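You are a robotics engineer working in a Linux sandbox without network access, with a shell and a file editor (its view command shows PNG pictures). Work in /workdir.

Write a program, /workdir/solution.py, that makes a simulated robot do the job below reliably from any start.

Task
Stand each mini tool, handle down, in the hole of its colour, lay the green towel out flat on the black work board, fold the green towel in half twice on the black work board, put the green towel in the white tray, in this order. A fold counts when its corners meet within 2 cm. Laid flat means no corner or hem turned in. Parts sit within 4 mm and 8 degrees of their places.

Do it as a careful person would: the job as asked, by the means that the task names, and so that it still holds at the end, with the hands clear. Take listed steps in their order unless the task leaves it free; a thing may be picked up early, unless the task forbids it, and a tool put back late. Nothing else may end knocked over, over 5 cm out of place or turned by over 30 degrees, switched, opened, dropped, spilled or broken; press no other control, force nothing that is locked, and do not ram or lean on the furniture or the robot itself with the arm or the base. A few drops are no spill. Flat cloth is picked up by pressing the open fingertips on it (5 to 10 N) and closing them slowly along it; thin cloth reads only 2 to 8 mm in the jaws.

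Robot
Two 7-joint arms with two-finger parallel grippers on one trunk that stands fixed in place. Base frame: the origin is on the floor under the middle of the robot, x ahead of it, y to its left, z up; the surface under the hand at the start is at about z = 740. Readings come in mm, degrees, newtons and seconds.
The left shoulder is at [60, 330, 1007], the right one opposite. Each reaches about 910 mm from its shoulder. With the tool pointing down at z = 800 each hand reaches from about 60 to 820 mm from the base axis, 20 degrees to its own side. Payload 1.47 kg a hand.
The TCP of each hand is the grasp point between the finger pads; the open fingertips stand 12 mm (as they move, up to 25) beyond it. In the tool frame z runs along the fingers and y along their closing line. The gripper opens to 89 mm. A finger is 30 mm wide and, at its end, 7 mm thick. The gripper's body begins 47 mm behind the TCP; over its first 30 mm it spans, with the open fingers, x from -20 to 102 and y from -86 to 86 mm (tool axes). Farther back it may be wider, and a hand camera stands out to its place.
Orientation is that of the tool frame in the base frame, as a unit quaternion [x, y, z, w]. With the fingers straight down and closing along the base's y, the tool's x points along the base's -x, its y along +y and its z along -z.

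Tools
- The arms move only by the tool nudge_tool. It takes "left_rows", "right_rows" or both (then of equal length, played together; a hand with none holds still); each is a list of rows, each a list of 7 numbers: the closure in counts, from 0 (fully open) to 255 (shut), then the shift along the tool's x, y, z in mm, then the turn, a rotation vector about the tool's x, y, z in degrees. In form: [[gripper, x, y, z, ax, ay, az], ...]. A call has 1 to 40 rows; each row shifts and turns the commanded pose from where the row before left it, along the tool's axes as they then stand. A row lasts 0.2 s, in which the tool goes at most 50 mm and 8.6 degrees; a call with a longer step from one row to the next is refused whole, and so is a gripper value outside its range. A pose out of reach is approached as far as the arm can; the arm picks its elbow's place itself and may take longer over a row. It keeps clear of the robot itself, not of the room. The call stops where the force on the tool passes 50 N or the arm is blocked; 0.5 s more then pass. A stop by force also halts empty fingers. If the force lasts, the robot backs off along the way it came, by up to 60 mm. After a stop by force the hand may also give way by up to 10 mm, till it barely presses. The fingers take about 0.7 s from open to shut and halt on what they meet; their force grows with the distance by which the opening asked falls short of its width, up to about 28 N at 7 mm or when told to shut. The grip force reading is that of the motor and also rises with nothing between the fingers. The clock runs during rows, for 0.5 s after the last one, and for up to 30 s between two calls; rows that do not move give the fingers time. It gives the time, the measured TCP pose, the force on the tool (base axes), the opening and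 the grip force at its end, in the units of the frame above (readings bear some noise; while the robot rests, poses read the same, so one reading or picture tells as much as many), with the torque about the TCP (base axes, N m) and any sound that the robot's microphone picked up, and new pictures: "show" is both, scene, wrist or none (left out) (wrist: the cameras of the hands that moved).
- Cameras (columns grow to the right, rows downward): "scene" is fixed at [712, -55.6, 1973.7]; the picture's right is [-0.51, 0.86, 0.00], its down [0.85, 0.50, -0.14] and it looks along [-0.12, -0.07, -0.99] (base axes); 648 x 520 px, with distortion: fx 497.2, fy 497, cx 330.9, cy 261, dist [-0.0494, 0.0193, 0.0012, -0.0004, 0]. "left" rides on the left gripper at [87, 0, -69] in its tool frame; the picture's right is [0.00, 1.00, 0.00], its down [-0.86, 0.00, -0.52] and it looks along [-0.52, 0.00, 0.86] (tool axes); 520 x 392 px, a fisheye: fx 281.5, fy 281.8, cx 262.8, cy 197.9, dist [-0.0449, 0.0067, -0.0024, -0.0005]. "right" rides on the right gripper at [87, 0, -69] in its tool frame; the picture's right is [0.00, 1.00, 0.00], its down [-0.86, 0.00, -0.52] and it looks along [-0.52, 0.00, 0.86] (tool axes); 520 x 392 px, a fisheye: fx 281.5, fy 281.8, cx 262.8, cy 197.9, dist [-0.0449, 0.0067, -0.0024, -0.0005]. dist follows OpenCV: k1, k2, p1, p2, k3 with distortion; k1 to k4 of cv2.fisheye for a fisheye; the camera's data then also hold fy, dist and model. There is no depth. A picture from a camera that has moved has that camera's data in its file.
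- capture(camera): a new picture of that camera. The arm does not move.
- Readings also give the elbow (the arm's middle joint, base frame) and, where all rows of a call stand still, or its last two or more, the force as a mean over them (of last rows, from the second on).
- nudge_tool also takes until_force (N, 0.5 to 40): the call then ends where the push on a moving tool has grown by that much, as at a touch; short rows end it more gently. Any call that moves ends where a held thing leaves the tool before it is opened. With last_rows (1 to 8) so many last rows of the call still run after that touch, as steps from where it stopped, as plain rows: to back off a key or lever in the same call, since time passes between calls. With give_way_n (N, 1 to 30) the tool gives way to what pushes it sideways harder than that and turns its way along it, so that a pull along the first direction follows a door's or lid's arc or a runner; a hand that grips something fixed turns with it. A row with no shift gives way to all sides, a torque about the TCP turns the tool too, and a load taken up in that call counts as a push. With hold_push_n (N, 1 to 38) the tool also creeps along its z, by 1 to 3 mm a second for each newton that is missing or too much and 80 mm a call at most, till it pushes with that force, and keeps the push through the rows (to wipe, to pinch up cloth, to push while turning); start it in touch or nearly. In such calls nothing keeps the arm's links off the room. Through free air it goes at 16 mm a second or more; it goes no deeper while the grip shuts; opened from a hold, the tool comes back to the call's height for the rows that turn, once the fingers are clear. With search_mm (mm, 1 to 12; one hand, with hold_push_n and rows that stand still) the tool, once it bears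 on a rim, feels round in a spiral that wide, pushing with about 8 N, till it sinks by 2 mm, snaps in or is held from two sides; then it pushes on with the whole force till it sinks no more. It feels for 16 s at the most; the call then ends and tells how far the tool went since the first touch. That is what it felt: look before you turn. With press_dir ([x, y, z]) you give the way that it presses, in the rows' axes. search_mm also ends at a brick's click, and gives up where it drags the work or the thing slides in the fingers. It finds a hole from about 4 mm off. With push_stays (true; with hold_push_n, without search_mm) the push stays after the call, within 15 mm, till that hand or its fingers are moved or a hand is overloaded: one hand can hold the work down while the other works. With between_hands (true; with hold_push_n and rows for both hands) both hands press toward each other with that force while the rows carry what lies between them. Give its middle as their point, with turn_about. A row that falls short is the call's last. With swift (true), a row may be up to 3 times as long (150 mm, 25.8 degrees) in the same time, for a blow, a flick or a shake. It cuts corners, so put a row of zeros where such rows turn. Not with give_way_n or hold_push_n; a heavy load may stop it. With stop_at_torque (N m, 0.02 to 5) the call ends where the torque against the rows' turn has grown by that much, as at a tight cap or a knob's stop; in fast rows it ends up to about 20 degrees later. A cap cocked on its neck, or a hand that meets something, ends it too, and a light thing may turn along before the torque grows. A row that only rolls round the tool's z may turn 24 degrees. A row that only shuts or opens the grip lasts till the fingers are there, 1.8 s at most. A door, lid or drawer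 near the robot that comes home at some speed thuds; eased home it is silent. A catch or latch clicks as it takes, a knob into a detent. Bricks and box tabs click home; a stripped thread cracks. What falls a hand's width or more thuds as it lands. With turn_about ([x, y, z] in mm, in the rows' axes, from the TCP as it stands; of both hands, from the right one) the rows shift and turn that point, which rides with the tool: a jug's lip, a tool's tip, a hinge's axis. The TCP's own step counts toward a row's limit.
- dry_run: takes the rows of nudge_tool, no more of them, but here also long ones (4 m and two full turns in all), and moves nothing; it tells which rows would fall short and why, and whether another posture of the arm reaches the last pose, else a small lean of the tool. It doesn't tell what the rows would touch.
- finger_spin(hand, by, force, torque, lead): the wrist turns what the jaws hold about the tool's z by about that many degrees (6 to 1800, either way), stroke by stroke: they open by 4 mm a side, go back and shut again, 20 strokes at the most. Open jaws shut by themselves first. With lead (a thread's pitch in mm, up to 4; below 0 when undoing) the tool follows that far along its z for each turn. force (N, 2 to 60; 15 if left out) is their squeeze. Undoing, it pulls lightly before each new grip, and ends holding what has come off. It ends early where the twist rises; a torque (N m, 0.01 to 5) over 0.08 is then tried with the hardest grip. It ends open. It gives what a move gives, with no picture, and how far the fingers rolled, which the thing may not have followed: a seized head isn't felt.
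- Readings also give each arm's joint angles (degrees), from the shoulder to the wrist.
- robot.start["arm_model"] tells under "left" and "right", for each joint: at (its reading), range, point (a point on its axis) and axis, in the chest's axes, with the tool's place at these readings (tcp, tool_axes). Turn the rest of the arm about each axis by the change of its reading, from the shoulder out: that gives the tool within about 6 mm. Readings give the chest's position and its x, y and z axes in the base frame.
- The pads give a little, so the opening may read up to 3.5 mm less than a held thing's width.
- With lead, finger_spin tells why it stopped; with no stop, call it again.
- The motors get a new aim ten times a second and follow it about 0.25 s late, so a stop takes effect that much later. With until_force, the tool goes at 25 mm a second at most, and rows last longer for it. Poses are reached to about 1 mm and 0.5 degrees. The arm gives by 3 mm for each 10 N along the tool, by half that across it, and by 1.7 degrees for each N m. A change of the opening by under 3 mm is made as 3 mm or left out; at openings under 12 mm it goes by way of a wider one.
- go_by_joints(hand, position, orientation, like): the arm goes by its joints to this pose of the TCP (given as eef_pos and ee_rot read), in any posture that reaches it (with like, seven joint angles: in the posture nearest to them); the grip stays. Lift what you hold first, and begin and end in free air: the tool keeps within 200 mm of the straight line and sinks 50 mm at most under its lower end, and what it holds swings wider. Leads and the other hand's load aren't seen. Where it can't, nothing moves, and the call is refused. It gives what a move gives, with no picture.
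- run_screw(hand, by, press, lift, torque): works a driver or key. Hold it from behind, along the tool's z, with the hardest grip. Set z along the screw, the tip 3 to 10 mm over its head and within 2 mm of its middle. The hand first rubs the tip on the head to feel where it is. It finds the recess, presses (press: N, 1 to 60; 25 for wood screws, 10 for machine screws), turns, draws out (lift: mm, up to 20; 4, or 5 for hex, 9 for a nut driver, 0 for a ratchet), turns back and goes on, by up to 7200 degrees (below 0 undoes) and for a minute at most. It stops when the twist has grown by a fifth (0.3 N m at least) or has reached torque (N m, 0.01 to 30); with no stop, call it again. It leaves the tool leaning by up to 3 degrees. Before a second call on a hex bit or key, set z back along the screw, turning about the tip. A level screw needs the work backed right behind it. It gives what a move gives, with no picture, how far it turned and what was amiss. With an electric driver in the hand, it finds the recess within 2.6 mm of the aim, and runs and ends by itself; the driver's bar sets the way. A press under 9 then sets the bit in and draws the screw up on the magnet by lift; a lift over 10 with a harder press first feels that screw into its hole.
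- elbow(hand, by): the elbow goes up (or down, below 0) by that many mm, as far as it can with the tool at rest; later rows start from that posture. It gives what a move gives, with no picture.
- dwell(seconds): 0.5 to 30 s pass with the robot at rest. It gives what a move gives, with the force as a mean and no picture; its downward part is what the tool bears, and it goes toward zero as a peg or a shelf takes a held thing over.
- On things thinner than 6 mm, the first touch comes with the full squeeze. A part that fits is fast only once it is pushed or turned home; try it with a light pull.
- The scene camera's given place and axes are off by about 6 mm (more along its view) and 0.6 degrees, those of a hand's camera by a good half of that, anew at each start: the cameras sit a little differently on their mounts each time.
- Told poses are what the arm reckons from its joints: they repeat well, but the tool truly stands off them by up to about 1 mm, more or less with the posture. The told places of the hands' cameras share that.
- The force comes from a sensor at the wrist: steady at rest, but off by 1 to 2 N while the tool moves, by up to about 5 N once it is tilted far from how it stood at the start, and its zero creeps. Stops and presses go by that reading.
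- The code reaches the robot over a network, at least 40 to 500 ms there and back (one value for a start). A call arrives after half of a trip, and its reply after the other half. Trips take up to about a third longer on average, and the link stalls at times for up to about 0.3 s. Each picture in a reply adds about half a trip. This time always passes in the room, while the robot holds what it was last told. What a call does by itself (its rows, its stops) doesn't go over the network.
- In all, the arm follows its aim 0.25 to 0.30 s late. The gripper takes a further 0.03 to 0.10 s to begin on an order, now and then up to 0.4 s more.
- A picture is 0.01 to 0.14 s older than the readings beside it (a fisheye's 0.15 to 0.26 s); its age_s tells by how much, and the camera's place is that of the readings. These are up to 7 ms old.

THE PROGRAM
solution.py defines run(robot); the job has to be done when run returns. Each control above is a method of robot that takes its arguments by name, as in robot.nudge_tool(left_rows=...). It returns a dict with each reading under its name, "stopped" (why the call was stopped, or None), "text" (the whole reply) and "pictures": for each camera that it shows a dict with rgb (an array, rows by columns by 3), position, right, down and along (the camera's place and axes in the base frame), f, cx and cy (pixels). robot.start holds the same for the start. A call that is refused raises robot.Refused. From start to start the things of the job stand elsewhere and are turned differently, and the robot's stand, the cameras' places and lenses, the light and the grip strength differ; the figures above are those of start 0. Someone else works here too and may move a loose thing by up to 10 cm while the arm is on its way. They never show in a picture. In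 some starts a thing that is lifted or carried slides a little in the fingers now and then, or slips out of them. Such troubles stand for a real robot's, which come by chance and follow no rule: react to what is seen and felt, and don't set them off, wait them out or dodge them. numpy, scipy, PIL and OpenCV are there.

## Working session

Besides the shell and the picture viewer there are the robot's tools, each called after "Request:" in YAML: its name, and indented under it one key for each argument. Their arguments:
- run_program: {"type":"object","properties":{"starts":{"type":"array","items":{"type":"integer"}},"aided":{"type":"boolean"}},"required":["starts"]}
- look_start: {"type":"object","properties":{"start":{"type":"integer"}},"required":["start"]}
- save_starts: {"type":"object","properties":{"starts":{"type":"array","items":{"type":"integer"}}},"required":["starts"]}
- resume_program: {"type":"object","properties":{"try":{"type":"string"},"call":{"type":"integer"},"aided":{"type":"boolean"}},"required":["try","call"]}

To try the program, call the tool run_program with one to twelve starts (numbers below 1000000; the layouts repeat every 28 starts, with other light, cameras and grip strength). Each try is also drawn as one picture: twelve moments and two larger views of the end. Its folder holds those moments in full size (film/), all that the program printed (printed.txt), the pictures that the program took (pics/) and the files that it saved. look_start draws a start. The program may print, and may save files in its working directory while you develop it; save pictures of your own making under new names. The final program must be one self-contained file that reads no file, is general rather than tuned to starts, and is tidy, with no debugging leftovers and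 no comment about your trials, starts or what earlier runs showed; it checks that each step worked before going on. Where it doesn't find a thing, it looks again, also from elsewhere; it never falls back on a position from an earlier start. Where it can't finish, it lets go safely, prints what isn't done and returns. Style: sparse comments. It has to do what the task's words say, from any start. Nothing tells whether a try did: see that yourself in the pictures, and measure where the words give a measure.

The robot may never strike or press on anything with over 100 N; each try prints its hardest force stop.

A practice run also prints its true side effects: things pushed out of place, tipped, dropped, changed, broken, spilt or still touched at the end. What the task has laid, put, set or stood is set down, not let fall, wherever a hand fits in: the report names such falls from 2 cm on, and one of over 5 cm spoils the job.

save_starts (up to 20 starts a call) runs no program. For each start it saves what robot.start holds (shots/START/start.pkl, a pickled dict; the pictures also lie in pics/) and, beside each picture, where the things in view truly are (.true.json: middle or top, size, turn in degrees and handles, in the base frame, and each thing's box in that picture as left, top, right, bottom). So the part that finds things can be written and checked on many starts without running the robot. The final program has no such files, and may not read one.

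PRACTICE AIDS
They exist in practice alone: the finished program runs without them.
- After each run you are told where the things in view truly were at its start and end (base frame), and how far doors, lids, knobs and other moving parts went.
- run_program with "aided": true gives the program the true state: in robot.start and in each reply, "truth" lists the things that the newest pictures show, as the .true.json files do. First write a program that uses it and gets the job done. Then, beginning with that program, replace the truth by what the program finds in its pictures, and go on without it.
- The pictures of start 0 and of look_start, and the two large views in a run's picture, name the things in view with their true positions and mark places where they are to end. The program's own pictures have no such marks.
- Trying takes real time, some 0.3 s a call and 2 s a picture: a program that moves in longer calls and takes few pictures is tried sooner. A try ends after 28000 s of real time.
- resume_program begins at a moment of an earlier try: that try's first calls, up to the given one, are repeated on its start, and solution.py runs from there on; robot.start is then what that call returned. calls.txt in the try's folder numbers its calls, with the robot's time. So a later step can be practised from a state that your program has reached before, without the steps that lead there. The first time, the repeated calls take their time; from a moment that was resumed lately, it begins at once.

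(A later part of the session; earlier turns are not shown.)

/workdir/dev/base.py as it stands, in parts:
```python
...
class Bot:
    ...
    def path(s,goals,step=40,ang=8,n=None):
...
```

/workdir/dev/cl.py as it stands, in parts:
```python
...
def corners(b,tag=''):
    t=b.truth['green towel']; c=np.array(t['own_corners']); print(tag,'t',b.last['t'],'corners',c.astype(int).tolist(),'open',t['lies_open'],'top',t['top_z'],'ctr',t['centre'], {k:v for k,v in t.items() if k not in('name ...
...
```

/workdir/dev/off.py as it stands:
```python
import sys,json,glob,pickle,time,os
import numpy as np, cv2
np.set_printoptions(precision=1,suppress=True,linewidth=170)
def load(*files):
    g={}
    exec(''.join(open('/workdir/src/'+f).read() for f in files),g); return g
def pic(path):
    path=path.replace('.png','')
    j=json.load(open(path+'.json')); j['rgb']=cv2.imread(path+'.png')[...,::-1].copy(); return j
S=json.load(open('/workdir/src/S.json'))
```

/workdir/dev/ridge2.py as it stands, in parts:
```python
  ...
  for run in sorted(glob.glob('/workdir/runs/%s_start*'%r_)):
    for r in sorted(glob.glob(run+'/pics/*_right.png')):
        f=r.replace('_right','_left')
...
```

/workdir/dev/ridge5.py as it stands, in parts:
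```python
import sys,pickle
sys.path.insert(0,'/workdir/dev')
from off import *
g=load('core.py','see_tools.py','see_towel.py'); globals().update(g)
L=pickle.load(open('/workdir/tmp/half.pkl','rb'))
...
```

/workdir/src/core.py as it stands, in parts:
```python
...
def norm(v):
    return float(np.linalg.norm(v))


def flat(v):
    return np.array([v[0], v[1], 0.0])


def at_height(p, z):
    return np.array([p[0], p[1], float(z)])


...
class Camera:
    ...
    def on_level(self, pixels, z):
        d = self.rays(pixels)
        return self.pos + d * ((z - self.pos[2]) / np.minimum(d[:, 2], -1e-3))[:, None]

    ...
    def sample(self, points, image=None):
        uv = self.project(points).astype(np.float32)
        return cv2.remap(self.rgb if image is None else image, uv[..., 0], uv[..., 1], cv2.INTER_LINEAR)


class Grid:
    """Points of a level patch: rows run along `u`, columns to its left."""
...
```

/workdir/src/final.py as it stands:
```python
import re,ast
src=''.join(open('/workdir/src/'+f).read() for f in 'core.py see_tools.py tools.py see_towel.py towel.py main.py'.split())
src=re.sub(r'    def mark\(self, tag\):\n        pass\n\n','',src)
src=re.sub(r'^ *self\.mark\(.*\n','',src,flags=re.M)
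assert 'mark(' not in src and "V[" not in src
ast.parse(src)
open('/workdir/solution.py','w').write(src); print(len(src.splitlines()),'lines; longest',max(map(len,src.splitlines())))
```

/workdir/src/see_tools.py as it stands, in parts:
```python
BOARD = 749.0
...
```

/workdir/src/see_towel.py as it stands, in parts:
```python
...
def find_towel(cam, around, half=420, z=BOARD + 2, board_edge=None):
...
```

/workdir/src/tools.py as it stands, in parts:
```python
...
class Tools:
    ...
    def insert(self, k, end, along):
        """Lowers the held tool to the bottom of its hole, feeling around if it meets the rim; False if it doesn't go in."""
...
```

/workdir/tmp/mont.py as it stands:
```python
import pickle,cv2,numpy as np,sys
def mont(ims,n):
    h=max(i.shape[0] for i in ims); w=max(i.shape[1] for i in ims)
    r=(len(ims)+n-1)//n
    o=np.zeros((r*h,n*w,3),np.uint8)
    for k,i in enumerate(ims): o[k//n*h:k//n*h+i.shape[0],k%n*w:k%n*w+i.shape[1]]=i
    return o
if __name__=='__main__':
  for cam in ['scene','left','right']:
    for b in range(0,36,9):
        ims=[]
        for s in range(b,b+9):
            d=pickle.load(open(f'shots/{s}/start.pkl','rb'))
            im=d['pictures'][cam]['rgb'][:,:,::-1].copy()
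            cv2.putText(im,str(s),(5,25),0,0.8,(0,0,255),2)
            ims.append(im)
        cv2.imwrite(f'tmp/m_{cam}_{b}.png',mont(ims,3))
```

View /workdir/tmp/s2.png

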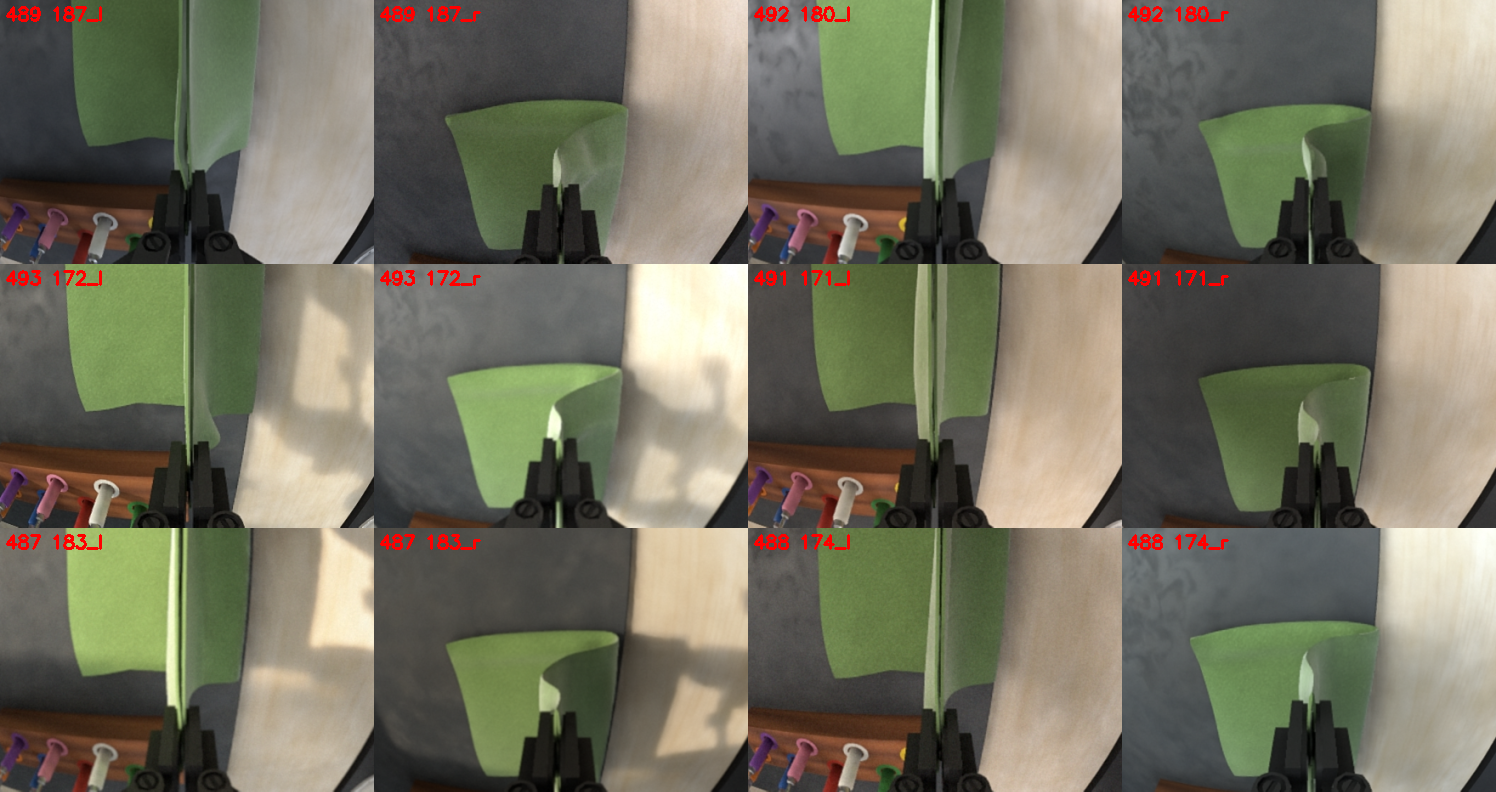

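View /workdir/tmp/s.png

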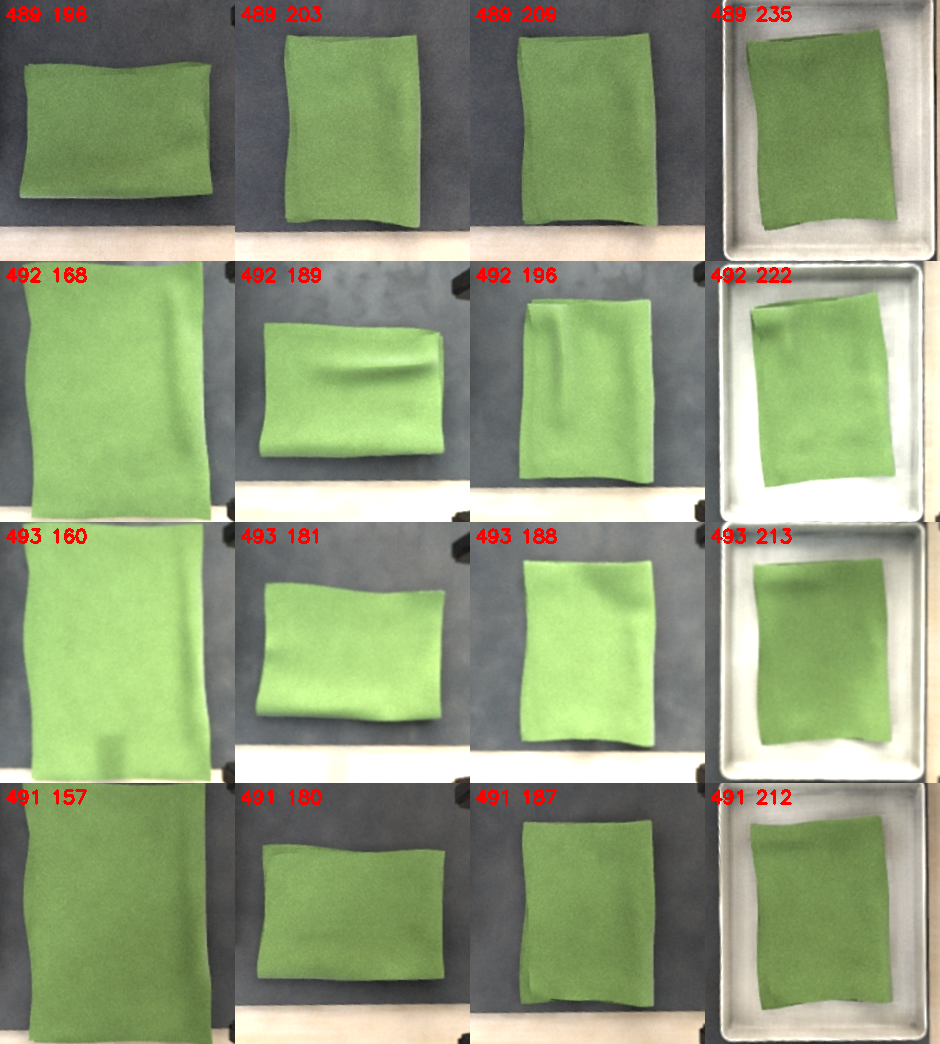

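```bash
cd /workdir; cat > dev/farzoom.py <<'E'
import sys,glob,cv2,os,json,numpy as np
sys.path.insert(0,'/workdir/tmp')
from mont import mont
def farlist(run):
    L=[f for f in sorted(glob.glob(run+'/pics/*_left.png')) if os.path.exists(f.replace('_left','_right'))]
    J=lambda f:json.load(open(f.replace('.png','.json')))
    sel=[i for i,f in enumerate(L) if 930<J(f)['position'][2]<990 and 470<J(f)['position'][0]<540 and J(f)['right'][0]*J(f.replace('_left','_right'))['right'][0]>0]
    return [(L[i],L[i+1]) for i in sel if i+1<len(L)]
if __name__=='__main__':
    a=[];b=[]
    for r in sys.argv[1:]:
        run=glob.glob('/workdir/runs/%s_start%s'%tuple(r.split(':')))[0]
        P=farlist(run); f,g=P[-1]
        for x,o in ((f,a),(g,b)):
            im=cv2.imread(x)[60:280,170:360] if o is a else cv2.imread(x)[40:280,130:360]; im=(255*(im/255.)**.8).astype('uint8'); im=cv2.resize(im,(266,300),interpolation=cv2.INTER_CUBIC); cv2.putText(im,r[-3:]+' n%d'%len(P),(5,20),0,.6,(0,0,255),2); o.append(im)
    cv2.imwrite('/workdir/tmp/s.png',np.vstack([np.hstack(o[i:i+6]) for i in range(0,len(a),6) for o in (a,b)]))
E
python3 dev/farzoom.py 068:489 068:492 068:493 068:491 068:490 068:486 068:487 068:488 068:494 068:495 068:496 068:497
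```

```text
(no output)
```

View /workdir/tmp/s.png

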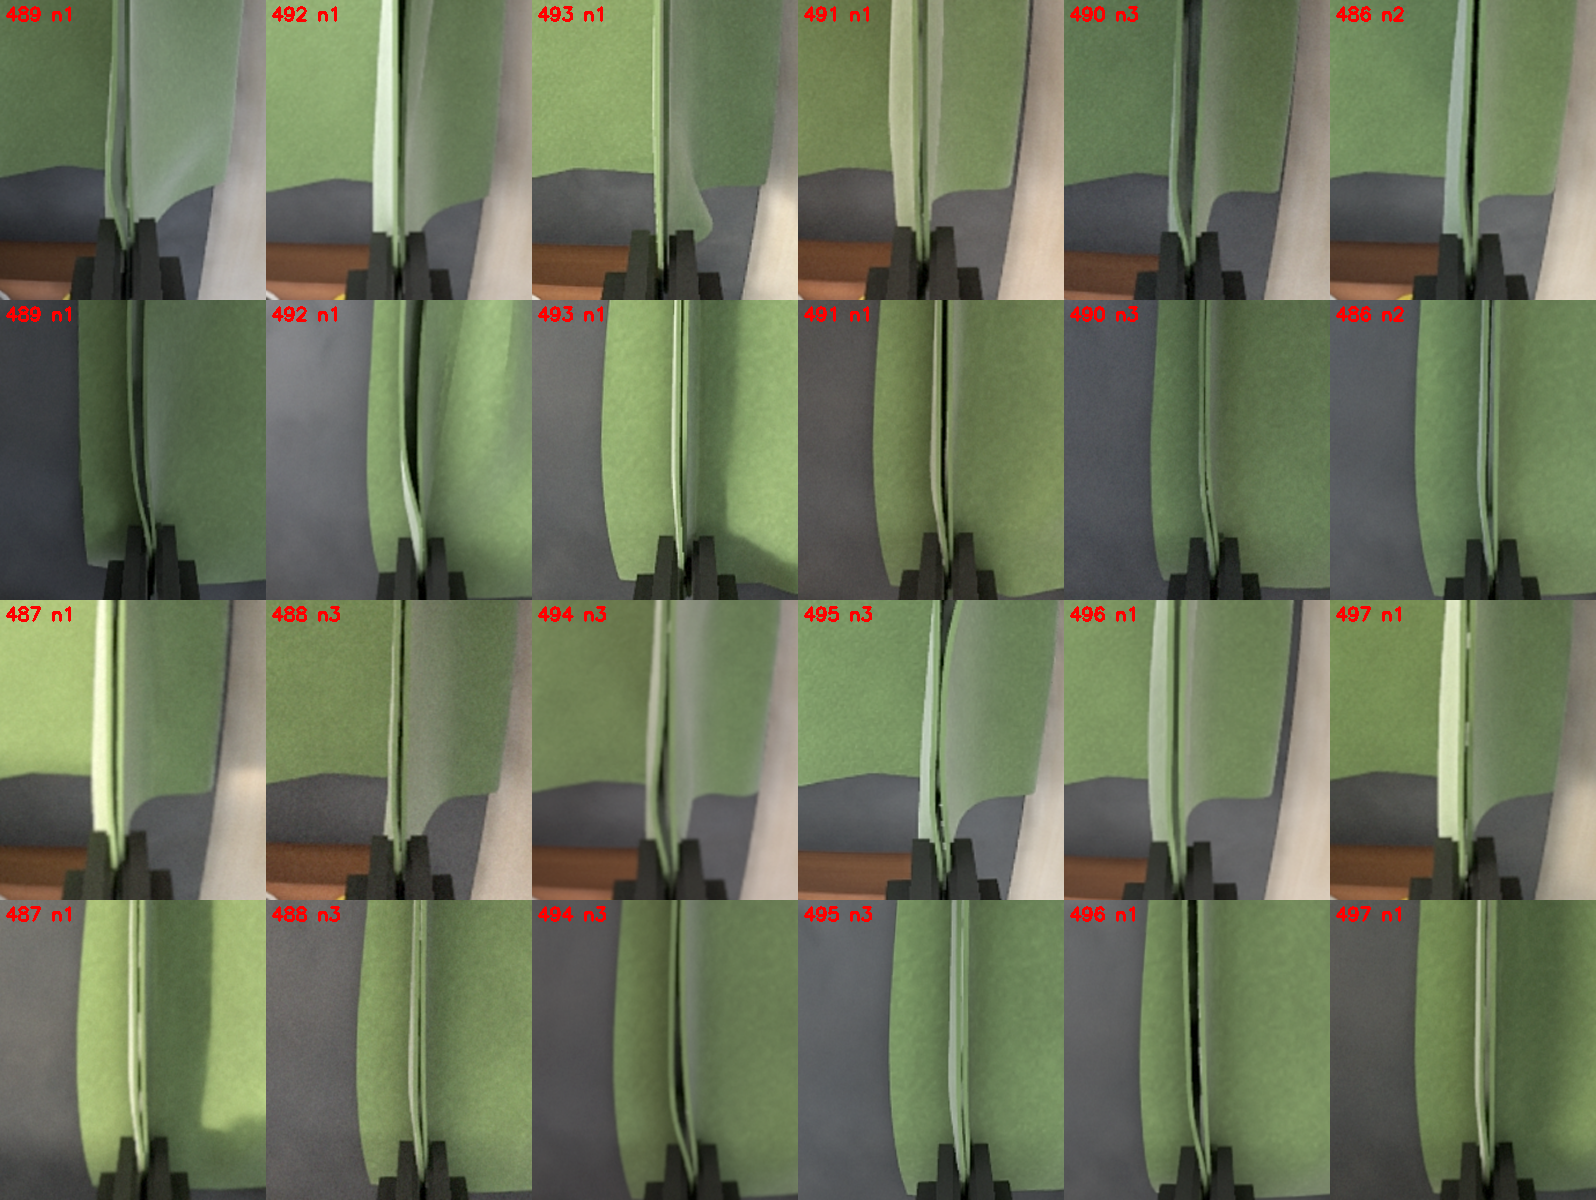

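```bash
cd /workdir; cat > dev/corner.py <<'E'
import sys,glob,os
sys.path.insert(0,'/workdir/dev')
from off import *
from farzoom import farlist
g=load('core.py','see_tools.py','tools.py','see_towel.py','towel.py'); globals().update(g)
rows=[]
for r in sys.argv[1:]:
    run=glob.glob('/workdir/runs/%s_start%s'%tuple(r.split(':')))[0]
    after=os.path.basename(farlist(run)[-1][1])[:3]
    ims=[]
    for f in sorted(glob.glob(run+'/pics/*_right.png')):
        if os.path.basename(f)[:3]<=after: continue
        cam=Camera(pic(f),88.7)
        if cam.pos[2]<1000: continue
        s=find_towel(cam,cam.on_level([[260,140]],BOARD)[0],250)
        if not s or not s.whole or norm(flat(s.centre-cam.on_level([[260,140]],BOARD)[0]))>90: continue
        first=s.lengths.mean()<s.widths.mean()
        c=s.corners[3] if first else s.corners[0]; u=s.u if first else s.v; v=np.cross(Z,u)
        im=cam.sample(Grid(at_height(c-u*25-v*50,BOARD+6),45,65,.45,u).points)[::-1,::-1,::-1].astype(np.float32)
        m=np.median(im[120:,100:,1]); im=np.clip((im/m-1)*3+.55,0,1)[...,1]*255; im=cv2.cvtColor(im.astype(np.uint8),cv2.COLOR_GRAY2BGR)
        cv2.putText(im,r[-3:]+' '+f[-13:-10],(5,20),0,.6,(0,0,255),2); ims.append(im)
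    rows.append(np.vstack([ims[0],ims[-2],ims[-1]]))
cv2.imwrite('/workdir/tmp/s.png',np.hstack(rows))
E
python3 dev/corner.py 068:489 068:492 068:493 068:491 068:487
```

```text
(no output)
```

View /workdir/tmp/s.png

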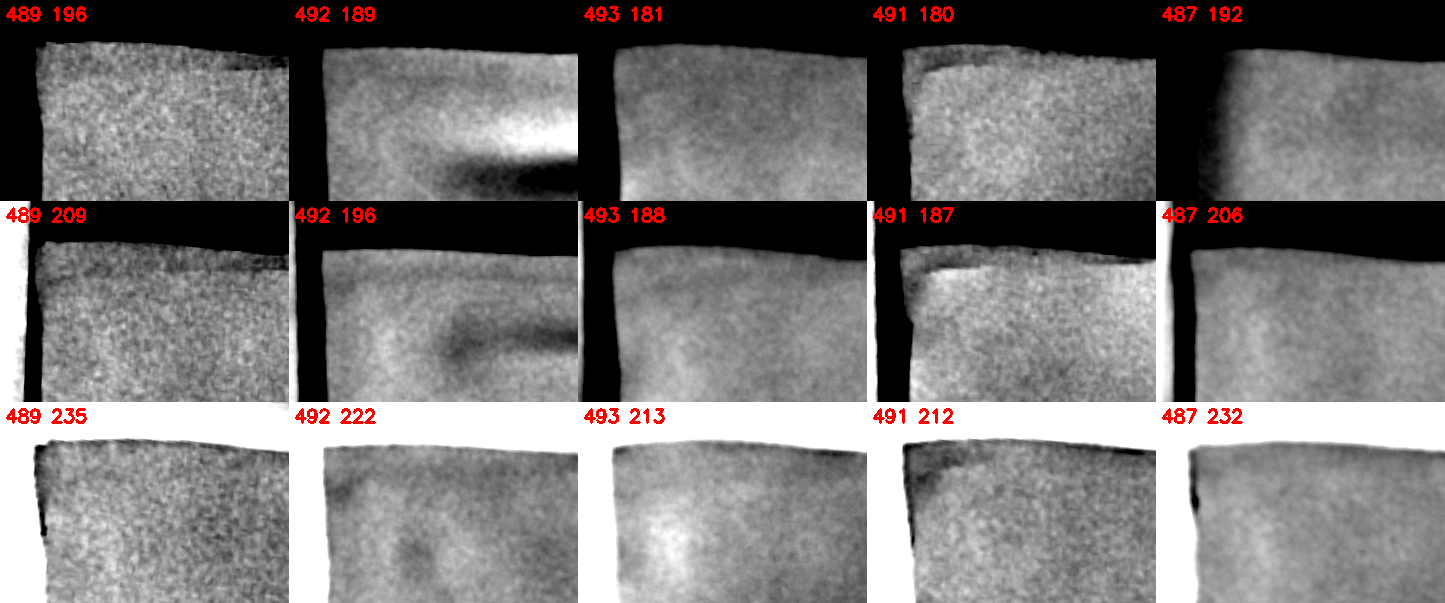

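```bash
cd /workdir/src; sed -i 's/^PIN_INSET = 28 .*/PIN_INSET = 31  # deeper or shallower, the layers slip on each other/' towel.py; python3 final.py; cp ../solution.py ../final_v6.py; diff ../final_v5.py ../final_v6.py
```

```text
1493 lines; longest 128
968c968
< PIN_INSET = 28  # a deeper pin lets the layers slip on each other
---
> PIN_INSET = 31  # deeper or shallower, the layers slip on each other
```

Request:
run_program:
  starts: [502,503,504,505,506,507,509,516,517,518,520,521]

```text
start 502: the program ran to its end; ended at 531 s after 192 calls; force stops 0; side effects: none; picture: runs/069_start502/film.png
truly, at the start (base frame, mm): mini trowel middle [485.0, 130.0, 756.0], turned 179.0 degrees; mini dibber middle [529.0, 134.0, 756.0], turned 179.0 degrees; mini rake middle [573.0, 132.0, 758.0], turned 179.0 degrees; mini brush middle [617.0, 136.0, 756.0], turned 178.0 degrees; mini spade middle [661.0, 134.0, 756.0], turned 179.0 degrees; mini lifter middle [705.0, 133.0, 756.0], turned 179.0 degrees; mini tamper middle [749.0, 138.0, 756.0], turned 179.0 degrees; mini pick middle [793.0, 132.0, 756.0], turned 180.0 degrees; green towel middle [659.0, -216.0, 750.0], its own corners [[454.0, -46.0, 750.0], [434.0, -346.0, 752.0], [855.0, -378.0, 750.0], [875.0, -79.0, 750.0]], 100% lying open; black work board top [725.0, -235.0, 749.0], turned -90.0 degrees; tray top [625.0, -560.0, 753.0], turned -90.0 degrees; tool block middle [640.0, -7.0, 769.0], turned 0.0 degrees; black work board middle [725.0, -235.0, 744.0], turned -90.0 degrees
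truly, at the end (base frame, mm): mini trowel middle [622.0, 10.0, 827.0], turned -79.0 degrees; mini dibber middle [526.0, -22.0, 823.0], turned -79.0 degrees; mini rake middle [685.0, 12.0, 825.0], turned -80.0 degrees; mini brush middle [750.0, 11.0, 821.0], turned -80.0 degrees; mini spade middle [558.0, 10.0, 823.0], turned -80.0 degrees; mini lifter middle [718.0, -21.0, 824.0], turned -80.0 degrees; mini tamper middle [590.0, -22.0, 819.0], turned -81.0 degrees; mini pick middle [654.0, -22.0, 825.0], turned -85.0 degrees; green towel middle [620.0, -556.0, 757.0], its own corners [[507.0, -496.0, 754.0], [512.0, -497.0, 757.0], [518.0, -506.0, 759.0], [518.0, -496.0, 754.0]], 27% lying open; black work board top [725.0, -235.0, 749.0], turned -90.0 degrees; tray top [625.0, -560.0, 753.0], turned -90.0 degrees; white tray middle [625.0, -560.0, 764.0], turned -90.0 degrees
Done: find the tool block
Done: stand the tools in their holes
Done: lay the towel out on the board
Done: fold the towel twice
Done: put the towel in the tray

start 503: the program ran to its end; ended at 575 s after 209 calls; force stops 0; side effects: none; picture: runs/069_start503/film.png
truly, at the start (base frame, mm): mini trowel middle [485.0, 280.0, 756.0], turned 179.0 degrees; mini dibber middle [529.0, 284.0, 756.0], turned 179.0 degrees; mini rake middle [573.0, 282.0, 758.0], turned 179.0 degrees; mini brush middle [617.0, 286.0, 756.0], turned 178.0 degrees; mini spade middle [661.0, 284.0, 756.0], turned 179.0 degrees; mini lifter middle [705.0, 283.0, 756.0], turned 179.0 degrees; mini tamper middle [749.0, 288.0, 756.0], turned 179.0 degrees; mini pick middle [793.0, 282.0, 756.0], turned 180.0 degrees; green towel middle [642.0, -65.0, 749.0], its own corners [[397.0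, 32.0, 741.0], [468.0, -258.0, 752.0], [878.0, -158.0, 750.0], [804.0, 131.0, 750.0]], 100% lying open; black work board top [725.0, -85.0, 749.0], turned -90.0 degrees; tray top [625.0, -410.0, 753.0], turned -90.0 degrees
truly, at the end (base frame, mm): mini trowel middle [624.0, 164.0, 827.0], turned -80.0 degrees; mini dibber middle [528.0, 131.0, 823.0], turned -81.0 degrees; mini rake middle [688.0, 166.0, 825.0], turned -83.0 degrees; mini brush middle [752.0, 165.0, 821.0], turned -81.0 degrees; mini spade middle [560.0, 164.0, 823.0], turned -81.0 degrees; mini lifter middle [720.0, 132.0, 824.0], turned -80.0 degrees; mini tamper middle [592.0, 132.0, 819.0], turned -82.0 degrees; mini pick middle [656.0, 132.0, 825.0], turned -85.0 degrees; green towel middle [623.0, -407.0, 757.0], its own corners [[515.0, -342.0, 755.0], [521.0, -340.0, 757.0], [522.0, -351.0, 759.0], [520.0, -345.0, 754.0]], 27% lying open; black work board top [725.0, -85.0, 749.0], turned -90.0 degrees; tray top [625.0, -410.0, 753.0], turned -90.0 degrees; white tray middle [625.0, -410.0, 764.0], turned -90.0 degrees; tube end middle [377.0, -669.0, 755.0], turned 37.0 degrees; tube end middle [333.0, -669.0, 755.0], turned 48.0 degrees; tube end middle [289.0, -669.0, 755.0], turned 37.0 degrees; tool block middle [640.0, 147.0, 769.0], turned 0.0 degrees
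truly, parts that move: light switch rocker turns from -7 (shut) to 7 (open) degrees: 7 at the start, 7 to 7 on the way, 7 at the end
Done: find the tool block
Done: stand the tools in their holes
Done: lay the towel out on the board
Done: fold the towel twice
Done: put the towel in the tray

start 504: the program ran to its end; ended at 609 s after 208 calls; force stops 0; side effects: none; picture: runs/069_start504/film.png
truly, at the start (base frame, mm): mini trowel middle [485.0, 230.0, 756.0], turned 179.0 degrees; mini dibber middle [529.0, 234.0, 756.0], turned 179.0 degrees; mini rake middle [573.0, 232.0, 758.0], turned 179.0 degrees; mini brush middle [617.0, 236.0, 756.0], turned 178.0 degrees; mini spade middle [661.0, 234.0, 756.0], turned 179.0 degrees; mini lifter middle [705.0, 233.0, 756.0], turned 179.0 degrees; mini tamper middle [749.0, 238.0, 756.0], turned 179.0 degrees; mini pick middle [793.0, 232.0, 756.0], turned 180.0 degrees; green towel middle [662.0, -113.0, 750.0], its own corners [[427.0, 11.0, 748.0], [468.0, -287.0, 752.0], [887.0, -232.0, 750.0], [846.0, 65.0, 750.0]], 100% lying open; black work board top [725.0, -135.0, 749.0], turned -90.0 degrees; tray top [625.0, -460.0, 753.0], turned -90.0 degrees
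truly, at the end (base frame, mm): mini trowel middle [625.0, 111.0, 827.0], turned -80.0 degrees; mini dibber middle [529.0, 79.0, 823.0], turned -80.0 degrees; mini rake middle [689.0, 112.0, 825.0], turned -81.0 degrees; mini brush middle [753.0, 111.0, 821.0], turned -80.0 degrees; mini spade middle [561.0, 111.0, 823.0], turned -80.0 degrees; mini lifter middle [720.0, 79.0, 824.0], turned -80.0 degrees; mini tamper middle [592.0, 79.0, 819.0], turned -79.0 degrees; mini pick middle [657.0, 78.0, 825.0], turned -85.0 degrees; green towel middle [622.0, -457.0, 757.0], its own corners [[512.0, -390.0, 755.0], [517.0, -390.0, 757.0], [520.0, -403.0, 759.0], [524.0, -393.0, 754.0]], 27% lying open; black work board top [725.0, -135.0, 749.0], turned -90.0 degrees; tray top [625.0, -460.0, 753.0], turned -90.0 degrees; white tray middle [625.0, -460.0, 764.0], turned -90.0 degrees; tube end middle [377.0, -719.0, 755.0], turned 37.0 degrees; tube end middle [333.0, -719.0, 755.0], turned 48.0 degrees; tube end middle [289.0, -719.0, 755.0], turned 37.0 degrees
truly, parts that move: light switch rocker turns from -7 (shut) to 7 (open) degrees: 7 at the start, 7 to 7 on the way, 7 at the end
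Done: find the tool block
Done: stand the tools in their holes
Done: lay the towel out on the board
Done: fold the towel twice
Done: put the towel in the tray

start 505: the program ran to its end; ended at 574 s after 181 calls; force stops 0; side effects: none; picture: runs/069_start505/film.png
truly, at the start (base frame, mm): mini trowel middle [485.0, 230.0, 756.0], turned 179.0 degrees; mini dibber middle [529.0, 234.0, 756.0], turned 179.0 degrees; mini rake middle [573.0, 232.0, 758.0], turned 179.0 degrees; mini brush middle [617.0, 236.0, 756.0], turned 178.0 degrees; mini spade middle [661.0, 234.0, 756.0], turned 179.0 degrees; mini lifter middle [705.0, 233.0, 756.0], turned 179.0 degrees; mini tamper middle [749.0, 238.0, 756.0], turned 179.0 degrees; mini pick middle [793.0, 232.0, 756.0], turned 180.0 degrees; green towel middle [725.0, -178.0, 750.0], its own corners [[512.0, -18.0, 750.0], [506.0, -318.0, 752.0], [929.0, -331.0, 750.0], [934.0, -31.0, 750.0]], 100% lying open; black work board top [725.0, -135.0, 749.0], turned -90.0 degrees; tray top [625.0, -460.0, 753.0], turned -90.0 degrees; black work board middle [725.0, -135.0, 744.0], turned -90.0 degrees
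truly, at the end (base frame, mm): mini trowel middle [623.0, 109.0, 827.0], turned -81.0 degrees; mini dibber middle [528.0, 77.0, 823.0], turned -81.0 degrees; mini rake middle [688.0, 111.0, 825.0], turned -80.0 degrees; mini brush middle [752.0, 110.0, 821.0], turned -83.0 degrees; mini spade middle [560.0, 110.0, 823.0], turned -82.0 degrees; mini lifter middle [720.0, 77.0, 824.0], turned -81.0 degrees; mini tamper middle [592.0, 77.0, 819.0], turned -80.0 degrees; mini pick middle [656.0, 78.0, 825.0], turned -88.0 degrees; green towel middle [619.0, -459.0, 756.0], its own corners [[508.0, -394.0, 755.0], [515.0, -393.0, 758.0], [518.0, -405.0, 759.0], [518.0, -397.0, 754.0]], 27% lying open; black work board top [725.0, -135.0, 749.0], turned -90.0 degrees; tray top [625.0, -460.0, 753.0], turned -90.0 degrees; white tray middle [625.0, -460.0, 764.0], turned -90.0 degrees; tube end middle [377.0, -719.0, 755.0], turned 37.0 degrees; tube end middle [333.0, -719.0, 755.0], turned 48.0 degrees; tube end middle [289.0, -719.0, 755.0], turned 37.0 degrees
truly, parts that move: light switch rocker turns from -7 (shut) to 7 (open) degrees: 7 at the start, 7 to 7 on the way, 7 at the end
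Done: find the tool block
Done: stand the tools in their holes
Done: lay the towel out on the board
Done: fold the towel twice
Done: put the towel in the tray

start 506: the program ran to its end; ended at 534 s after 172 calls; force stops 0; side effects: none; picture: runs/069_start506/film.png
truly, at the start (base frame, mm): mini trowel middle [485.0, 230.0, 756.0], turned 179.0 degrees; mini dibber middle [529.0, 234.0, 756.0], turned 179.0 degrees; mini rake middle [573.0, 232.0, 758.0], turned 179.0 degrees; mini brush middle [617.0, 236.0, 756.0], turned 178.0 degrees; mini spade middle [661.0, 234.0, 756.0], turned 179.0 degrees; mini lifter middle [705.0, 233.0, 756.0], turned 179.0 degrees; mini tamper middle [749.0, 238.0, 756.0], turned 179.0 degrees; mini pick middle [793.0, 232.0, 756.0], turned 180.0 degrees; green towel middle [699.0, -161.0, 750.0], its own corners [[466.0, -32.0, 750.0], [502.0, -329.0, 752.0], [922.0, -284.0, 750.0], [886.0, 14.0, 750.0]], 100% lying open; black work board top [725.0, -135.0, 749.0], turned -90.0 degrees; tray top [625.0, -460.0, 753.0], turned -90.0 degrees; tool block middle [640.0, 93.0, 769.0], turned 0.0 degrees
truly, at the end (base frame, mm): mini trowel middle [623.0, 111.0, 827.0], turned -78.0 degrees; mini dibber middle [527.0, 80.0, 823.0], turned -80.0 degrees; mini rake middle [687.0, 112.0, 825.0], turned -80.0 degrees; mini brush middle [752.0, 110.0, 821.0], turned -80.0 degrees; mini spade middle [559.0, 112.0, 823.0], turned -79.0 degrees; mini lifter middle [719.0, 79.0, 824.0], turned -81.0 degrees; mini tamper middle [591.0, 80.0, 819.0], turned -79.0 degrees; mini pick middle [655.0, 78.0, 825.0], turned -81.0 degrees; green towel middle [618.0, -459.0, 757.0], its own corners [[508.0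, -393.0, 755.0], [515.0, -392.0, 759.0], [517.0, -403.0, 760.0], [517.0, -397.0, 754.0]], 28% lying open; black work board top [725.0, -135.0, 749.0], turned -90.0 degrees; tray top [625.0, -460.0, 753.0], turned -90.0 degrees; white tray middle [625.0, -460.0, 764.0], turned -90.0 degrees; tube end middle [377.0, -719.0, 755.0], turned 37.0 degrees; tube end middle [333.0, -719.0, 755.0], turned 48.0 degrees; tube end middle [289.0, -719.0, 755.0], turned 37.0 degrees
truly, parts that move: light switch rocker turns from -7 (shut) to 7 (open) degrees: 7 at the start, 7 to 7 on the way, 7 at the end
Done: find the tool block
Done: stand the tools in their holes
Done: lay the towel out on the board
Done: fold the towel twice
Done: put the towel in the tray

start 507: the program ran to its end; ended at 679 s after 221 calls; force stops 0; side effects: none; picture: runs/069_start507/film.png
truly, at the start (base frame, mm): mini trowel middle [485.0, 180.0, 756.0], turned 179.0 degrees; mini dibber middle [529.0, 184.0, 756.0], turned 179.0 degrees; mini rake middle [573.0, 182.0, 758.0], turned 179.0 degrees; mini brush middle [617.0, 186.0, 756.0], turned 178.0 degrees; mini spade middle [661.0, 184.0, 756.0], turned 179.0 degrees; mini lifter middle [705.0, 183.0, 756.0], turned 179.0 degrees; mini tamper middle [749.0, 188.0, 756.0], turned 179.0 degrees; mini pick middle [793.0, 182.0, 756.0], turned 180.0 degrees; green towel middle [652.0, -182.0, 750.0], its own corners [[407.0, -82.0, 741.0], [476.0, -373.0, 752.0], [888.0, -279.0, 750.0], [818.0, 13.0, 750.0]], 100% lying open; black work board top [725.0, -185.0, 749.0], turned -90.0 degrees; tray top [625.0, -510.0, 753.0], turned -90.0 degrees; tool block middle [640.0, 43.0, 769.0], turned 0.0 degrees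; black work board middle [725.0, -185.0, 744.0], turned -90.0 degrees
truly, at the end (base frame, mm): mini trowel middle [625.0, 59.0, 827.0], turned -81.0 degrees; mini dibber middle [528.0, 27.0, 823.0], turned -80.0 degrees; mini rake middle [689.0, 60.0, 825.0], turned -81.0 degrees; mini brush middle [752.0, 59.0, 821.0], turned -86.0 degrees; mini spade middle [561.0, 60.0, 823.0], turned -80.0 degrees; mini lifter middle [720.0, 28.0, 824.0], turned -82.0 degrees; mini tamper middle [592.0, 26.0, 819.0], turned -81.0 degrees; mini pick middle [656.0, 27.0, 825.0], turned -91.0 degrees; green towel middle [627.0, -508.0, 757.0], its own corners [[520.0, -439.0, 754.0], [521.0, -440.0, 757.0], [523.0, -453.0, 759.0], [532.0, -442.0, 754.0]], 27% lying open; black work board top [725.0, -185.0, 749.0], turned -90.0 degrees; tray top [625.0, -510.0, 753.0], turned -90.0 degrees; white tray middle [625.0, -510.0, 764.0], turned -90.0 degrees
truly, parts that move: light switch rocker turns from -7 (shut) to 7 (open) degrees: 7 at the start, 7 to 7 on the way, 7 at the end
Done: find the tool block
Done: stand the tools in their holes
Done: lay the towel out on the board
Done: fold the towel twice
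Done: put the towel in the tray

start 509: the program ran to its end; ended at 507 s after 179 calls; force stops 0; side effects: none; picture: runs/069_start509/film.png
truly, at the start (base frame, mm): mini trowel middle [485.0, 330.0, 756.0], turned 179.0 degrees; mini dibber middle [529.0, 334.0, 756.0], turned 179.0 degrees; mini rake middle [573.0, 332.0, 758.0], turned 179.0 degrees; mini brush middle [617.0, 336.0, 756.0], turned 178.0 degrees; mini spade middle [661.0, 334.0, 756.0], turned 179.0 degrees; mini lifter middle [705.0, 333.0, 756.0], turned 179.0 degrees; mini tamper middle [749.0, 338.0, 756.0], turned 179.0 degrees; mini pick middle [793.0, 332.0, 756.0], turned 180.0 degrees; green towel middle [641.0, -12.0, 750.0], its own corners [[419.0, 132.0, 741.0], [433.0, -167.0, 751.0], [855.0, -149.0, 750.0], [839.0, 150.0, 750.0]], 100% lying open; black work board top [725.0, -35.0, 749.0], turned -90.0 degrees; tray top [625.0, -360.0, 753.0], turned -90.0 degrees; white tray middle [625.0, -360.0, 764.0], turned -90.0 degrees; black work board middle [725.0, -35.0, 744.0], turned -90.0 degrees
truly, at the end (base frame, mm): mini trowel middle [624.0, 209.0, 827.0], turned -84.0 degrees; mini dibber middle [528.0, 176.0, 823.0], turned -86.0 degrees; mini rake middle [688.0, 210.0, 825.0], turned -83.0 degrees; mini brush middle [753.0, 208.0, 821.0], turned -81.0 degrees; mini spade middle [560.0, 208.0, 823.0], turned -80.0 degrees; mini lifter middle [721.0, 177.0, 824.0], turned -82.0 degrees; mini tamper middle [592.0, 176.0, 819.0], turned -80.0 degrees; mini pick middle [656.0, 176.0, 825.0], turned -88.0 degrees; green towel middle [622.0, -351.0, 757.0], its own corners [[509.0, -290.0, 754.0], [515.0, -285.0, 757.0], [519.0,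 -303.0, 759.0], [524.0, -290.0, 754.0]], 28% lying open; black work board top [725.0, -35.0, 749.0], turned -90.0 degrees; tray top [625.0, -360.0, 753.0], turned -90.0 degrees; white tray middle [625.0, -360.0, 764.0], turned -90.0 degrees; tube end middle [377.0, -619.0, 755.0], turned 37.0 degrees; tube end middle [333.0, -619.0, 755.0], turned 48.0 degrees; tube end middle [289.0, -619.0, 755.0], turned 37.0 degrees; tube end middle [245.0, -619.0, 755.0], turned 48.0 degrees
Done: find the tool block
Done: stand the tools in their holes
Done: lay the towel out on the board
Done: fold the towel twice
Done: put the towel in the tray

start 516: the program ran to its end; ended at 536 s after 184 calls; force stops 0; side effects: none; picture: runs/069_start516/film.png
truly, at the start (base frame, mm): mini trowel middle [485.0, 130.0, 756.0], turned 179.0 degrees; mini dibber middle [529.0, 134.0, 756.0], turned 179.0 degrees; mini rake middle [573.0, 132.0, 758.0], turned 179.0 degrees; mini brush middle [617.0, 136.0, 756.0], turned 178.0 degrees; mini spade middle [661.0, 134.0, 756.0], turned 179.0 degrees; mini lifter middle [705.0, 133.0, 756.0], turned 179.0 degrees; mini tamper middle [749.0, 138.0, 756.0], turned 179.0 degrees; mini pick middle [793.0, 132.0, 756.0], turned 180.0 degrees; green towel middle [725.0, -255.0, 750.0], its own corners [[531.0, -73.0, 750.0], [492.0, -370.0, 752.0], [911.0, -429.0, 750.0], [949.0, -132.0, 750.0]], 100% lying open; black work board top [725.0, -235.0, 749.0], turned -90.0 degrees; tray top [625.0, -560.0, 753.0], turned -90.0 degrees; tool block middle [640.0, -7.0, 769.0], turned 0.0 degrees
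truly, at the end (base frame, mm): mini trowel middle [624.0, 9.0, 827.0], turned -80.0 degrees; mini dibber middle [529.0, -23.0, 823.0], turned -80.0 degrees; mini rake middle [687.0, 11.0, 825.0], turned -80.0 degrees; mini brush middle [752.0, 10.0, 821.0], turned -79.0 degrees; mini spade middle [559.0, 9.0, 823.0], turned -80.0 degrees; mini lifter middle [720.0, -22.0, 824.0], turned -80.0 degrees; mini tamper middle [592.0, -24.0, 819.0], turned -84.0 degrees; mini pick middle [656.0, -24.0, 825.0], turned -92.0 degrees; green towel middle [620.0, -555.0, 757.0], its own corners [[509.0, -490.0, 754.0], [514.0, -489.0, 757.0], [518.0, -501.0, 759.0], [521.0, -492.0, 754.0]], 27% lying open; black work board top [725.0, -235.0, 749.0], turned -90.0 degrees; tray top [625.0, -560.0, 753.0], turned -90.0 degrees; white tray middle [625.0, -560.0, 764.0], turned -90.0 degrees
Done: find the tool block
Done: stand the tools in their holes
Done: lay the towel out on the board
Done: fold the towel twice
Done: put the towel in the tray

start 517: the program ran to its end; ended at 491 s after 183 calls; force stops 0; side effects: none; picture: runs/069_start517/film.png
truly, at the start (base frame, mm): mini trowel middle [485.0, 230.0, 756.0], turned 179.0 degrees; mini dibber middle [529.0, 234.0, 756.0], turned 179.0 degrees; mini rake middle [573.0, 232.0, 758.0], turned 179.0 degrees; mini brush middle [617.0, 236.0, 756.0], turned 178.0 degrees; mini spade middle [661.0, 234.0, 756.0], turned 179.0 degrees; mini lifter middle [705.0, 233.0, 756.0], turned 179.0 degrees; mini tamper middle [749.0, 238.0, 756.0], turned 179.0 degrees; mini pick middle [793.0, 232.0, 756.0], turned 180.0 degrees; green towel middle [654.0, -160.0, 750.0], its own corners [[422.0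, -30.0, 744.0], [456.0, -328.0, 752.0], [876.0, -284.0, 750.0], [842.0, 14.0, 750.0]], 100% lying open; black work board top [725.0, -135.0, 749.0], turned -90.0 degrees; tray top [625.0, -460.0, 753.0], turned -90.0 degrees
truly, at the end (base frame, mm): mini trowel middle [624.0, 108.0, 827.0], turned -83.0 degrees; mini dibber middle [528.0, 78.0, 823.0], turned -83.0 degrees; mini rake middle [688.0, 112.0, 825.0], turned -83.0 degrees; mini brush middle [752.0, 109.0, 821.0], turned -82.0 degrees; mini spade middle [560.0, 110.0, 823.0], turned -82.0 degrees; mini lifter middle [720.0, 78.0, 824.0], turned -80.0 degrees; mini tamper middle [592.0, 78.0, 819.0], turned -80.0 degrees; mini pick middle [657.0, 78.0, 825.0], turned -90.0 degrees; green towel middle [622.0, -457.0, 757.0], its own corners [[516.0, -389.0, 755.0], [517.0, -389.0, 757.0], [520.0, -400.0, 759.0], [522.0, -392.0, 754.0]], 27% lying open; black work board top [725.0, -135.0, 749.0], turned -90.0 degrees; tray top [625.0, -460.0, 753.0], turned -90.0 degrees; white tray middle [625.0, -460.0, 764.0], turned -90.0 degrees; tube end middle [377.0, -719.0, 755.0], turned 37.0 degrees; tube end middle [333.0, -719.0, 755.0], turned 48.0 degrees; tube end middle [289.0, -719.0, 755.0], turned 37.0 degrees
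truly, parts that move: light switch rocker turns from -7 (shut) to 7 (open) degrees: 7 at the start, 7 to 7 on the way, 7 at the end
Done: find the tool block
Done: stand the tools in their holes
Done: lay the towel out on the board
Done: fold the towel twice
Done: put the towel in the tray

start 518: the program ran to its end; ended at 635 s after 232 calls; force stops 0; side effects: none; picture: runs/069_start518/film.png
truly, at the start (base frame, mm): mini trowel middle [485.0, 130.0, 756.0], turned 179.0 degrees; mini dibber middle [529.0, 134.0, 756.0], turned 179.0 degrees; mini rake middle [573.0, 132.0, 758.0], turned 179.0 degrees; mini brush middle [617.0, 136.0, 756.0], turned 178.0 degrees; mini spade middle [661.0, 134.0, 756.0], turned 179.0 degrees; mini lifter middle [705.0, 133.0, 756.0], turned 179.0 degrees; mini tamper middle [749.0, 138.0, 756.0], turned 179.0 degrees; mini pick middle [793.0, 132.0, 756.0], turned 180.0 degrees; green towel middle [643.0, -218.0, 750.0], its own corners [[398.0, -120.0, 741.0], [470.0, -411.0, 752.0], [880.0, -309.0, 750.0], [804.0, -22.0, 750.0]], 100% lying open; black work board top [725.0, -235.0, 749.0], turned -90.0 degrees; tray top [625.0, -560.0, 753.0], turned -90.0 degrees; tool block middle [638.0, -10.0, 770.0], turned -2.0 degrees
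truly, at the end (base frame, mm): mini trowel middle [623.0, 5.0, 827.0], turned -85.0 degrees; mini dibber middle [526.0, -21.0, 823.0], turned -84.0 degrees; mini rake middle [688.0, 4.0, 825.0], turned -83.0 degrees; mini brush middle [752.0, 0.0, 821.0], turned -84.0 degrees; mini spade middle [559.0, 10.0, 823.0], turned -84.0 degrees; mini lifter middle [718.0, -31.0, 824.0], turned -84.0 degrees; mini tamper middle [590.0, -24.0, 819.0], turned -89.0 degrees; mini pick middle [654.0, -27.0, 825.0], turned -96.0 degrees; green towel middle [624.0, -559.0, 757.0], its own corners [[510.0, -504.0, 754.0], [514.0, -502.0, 757.0], [518.0, -515.0, 759.0], [522.0, -504.0, 754.0]], 27% lying open; black work board top [725.0, -235.0, 749.0], turned -90.0 degrees; tray top [625.0, -560.0, 753.0], turned -90.0 degrees; white tray middle [625.0, -560.0, 764.0], turned -90.0 degrees
Done: find the tool block
Done: stand the tools in their holes
Done: lay the towel out on the board
Done: fold the towel twice
Done: put the towel in the tray

start 520: the program ran to its end; ended at 556 s after 200 calls; force stops 0; side effects: none; picture: runs/069_start520/film.png
truly, at the start (base frame, mm): mini trowel middle [485.0, 130.0, 756.0], turned 179.0 degrees; mini dibber middle [529.0, 134.0, 756.0], turned 179.0 degrees; mini rake middle [573.0, 132.0, 758.0], turned 179.0 degrees; mini brush middle [617.0, 136.0, 756.0], turned 178.0 degrees; mini spade middle [661.0, 134.0, 756.0], turned 179.0 degrees; mini lifter middle [705.0, 133.0, 756.0], turned 179.0 degrees; mini tamper middle [749.0, 138.0, 756.0], turned 179.0 degrees; mini pick middle [793.0, 132.0, 756.0], turned 180.0 degrees; green towel middle [664.0, -220.0, 750.0], its own corners [[437.0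, -80.0, 750.0], [459.0, -380.0, 752.0], [881.0, -353.0, 750.0], [859.0, -54.0, 750.0]], 100% lying open; black work board top [725.0, -235.0, 749.0], turned -90.0 degrees; tray top [625.0, -560.0, 753.0], turned -90.0 degrees
truly, at the end (base frame, mm): mini trowel middle [625.0, 10.0, 827.0], turned -80.0 degrees; mini dibber middle [528.0, -21.0, 823.0], turned -81.0 degrees; mini rake middle [688.0, 11.0, 825.0], turned -82.0 degrees; mini brush middle [752.0, 10.0, 821.0], turned -84.0 degrees; mini spade middle [560.0, 11.0, 823.0], turned -81.0 degrees; mini lifter middle [720.0, -22.0, 824.0], turned -81.0 degrees; mini tamper middle [592.0, -21.0, 819.0], turned -87.0 degrees; mini pick middle [657.0, -21.0, 825.0], turned -92.0 degrees; green towel middle [629.0, -557.0, 757.0], its own corners [[519.0, -490.0, 754.0], [522.0, -489.0, 756.0], [527.0, -501.0, 759.0], [535.0, -493.0, 754.0]], 27% lying open; black work board top [725.0, -235.0, 749.0], turned -90.0 degrees; tray top [625.0, -560.0, 753.0], turned -90.0 degrees; white tray middle [625.0, -560.0, 764.0], turned -90.0 degrees
truly, parts that move: light switch rocker turns from -7 (shut) to 7 (open) degrees: 7 at the start, 7 to 7 on the way, 7 at the end
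Done: find the tool block
Done: stand the tools in their holes
Done: lay the towel out on the board
Done: fold the towel twice
Done: put the towel in the tray

start 521: the program ran to its end; ended at 506 s after 180 calls; force stops 0; side effects: none; picture: runs/069_start521/film.png
truly, at the start (base frame, mm): mini trowel middle [485.0, 230.0, 756.0], turned 179.0 degrees; mini dibber middle [529.0, 234.0, 756.0], turned 179.0 degrees; mini rake middle [573.0, 232.0, 758.0], turned 179.0 degrees; mini brush middle [617.0, 236.0, 756.0], turned 178.0 degrees; mini spade middle [661.0, 234.0, 756.0], turned 179.0 degrees; mini lifter middle [705.0, 233.0, 756.0], turned 179.0 degrees; mini tamper middle [749.0, 238.0, 756.0], turned 179.0 degrees; mini pick middle [793.0, 232.0, 756.0], turned 180.0 degrees; green towel middle [630.0, -114.0, 749.0], its own corners [[417.0, 43.0, 741.0], [414.0, -256.0, 744.0], [836.0, -264.0, 750.0], [838.0, 36.0, 750.0]], 100% lying open; black work board top [725.0, -135.0, 749.0], turned -90.0 degrees; tray top [625.0, -460.0, 753.0], turned -90.0 degrees
truly, at the end (base frame, mm): mini trowel middle [624.0, 110.0, 827.0], turned -82.0 degrees; mini dibber middle [528.0, 77.0, 823.0], turned -80.0 degrees; mini rake middle [688.0, 111.0, 825.0], turned -80.0 degrees; mini brush middle [751.0, 110.0, 821.0], turned -80.0 degrees; mini spade middle [559.0, 110.0, 823.0], turned -80.0 degrees; mini lifter middle [720.0, 78.0, 824.0], turned -80.0 degrees; mini tamper middle [592.0, 78.0, 819.0], turned -79.0 degrees; mini pick middle [656.0, 78.0, 825.0], turned -88.0 degrees; green towel middle [621.0, -459.0, 757.0], its own corners [[513.0, -391.0, 755.0], [520.0, -388.0, 758.0], [522.0, -402.0, 759.0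], [522.0, -394.0, 754.0]], 26% lying open; black work board top [725.0, -135.0, 749.0], turned -90.0 degrees; tray top [625.0, -460.0, 753.0], turned -90.0 degrees; white tray middle [625.0, -460.0, 764.0], turned -90.0 degrees; tube end middle [377.0, -719.0, 755.0], turned 37.0 degrees; tube end middle [333.0, -719.0, 755.0], turned 48.0 degrees; tube end middle [289.0, -719.0, 755.0], turned 37.0 degrees
truly, parts that move: light switch rocker turns from -7 (shut) to 7 (open) degrees: 7 at the start, 7 to 7 on the way, 7 at the end
Done: find the tool block
No way by the joints; going straight.
Done: stand the tools in their holes
Done: lay the towel out on the board
Done: fold the towel twice
Done: put the towel in the tray
```

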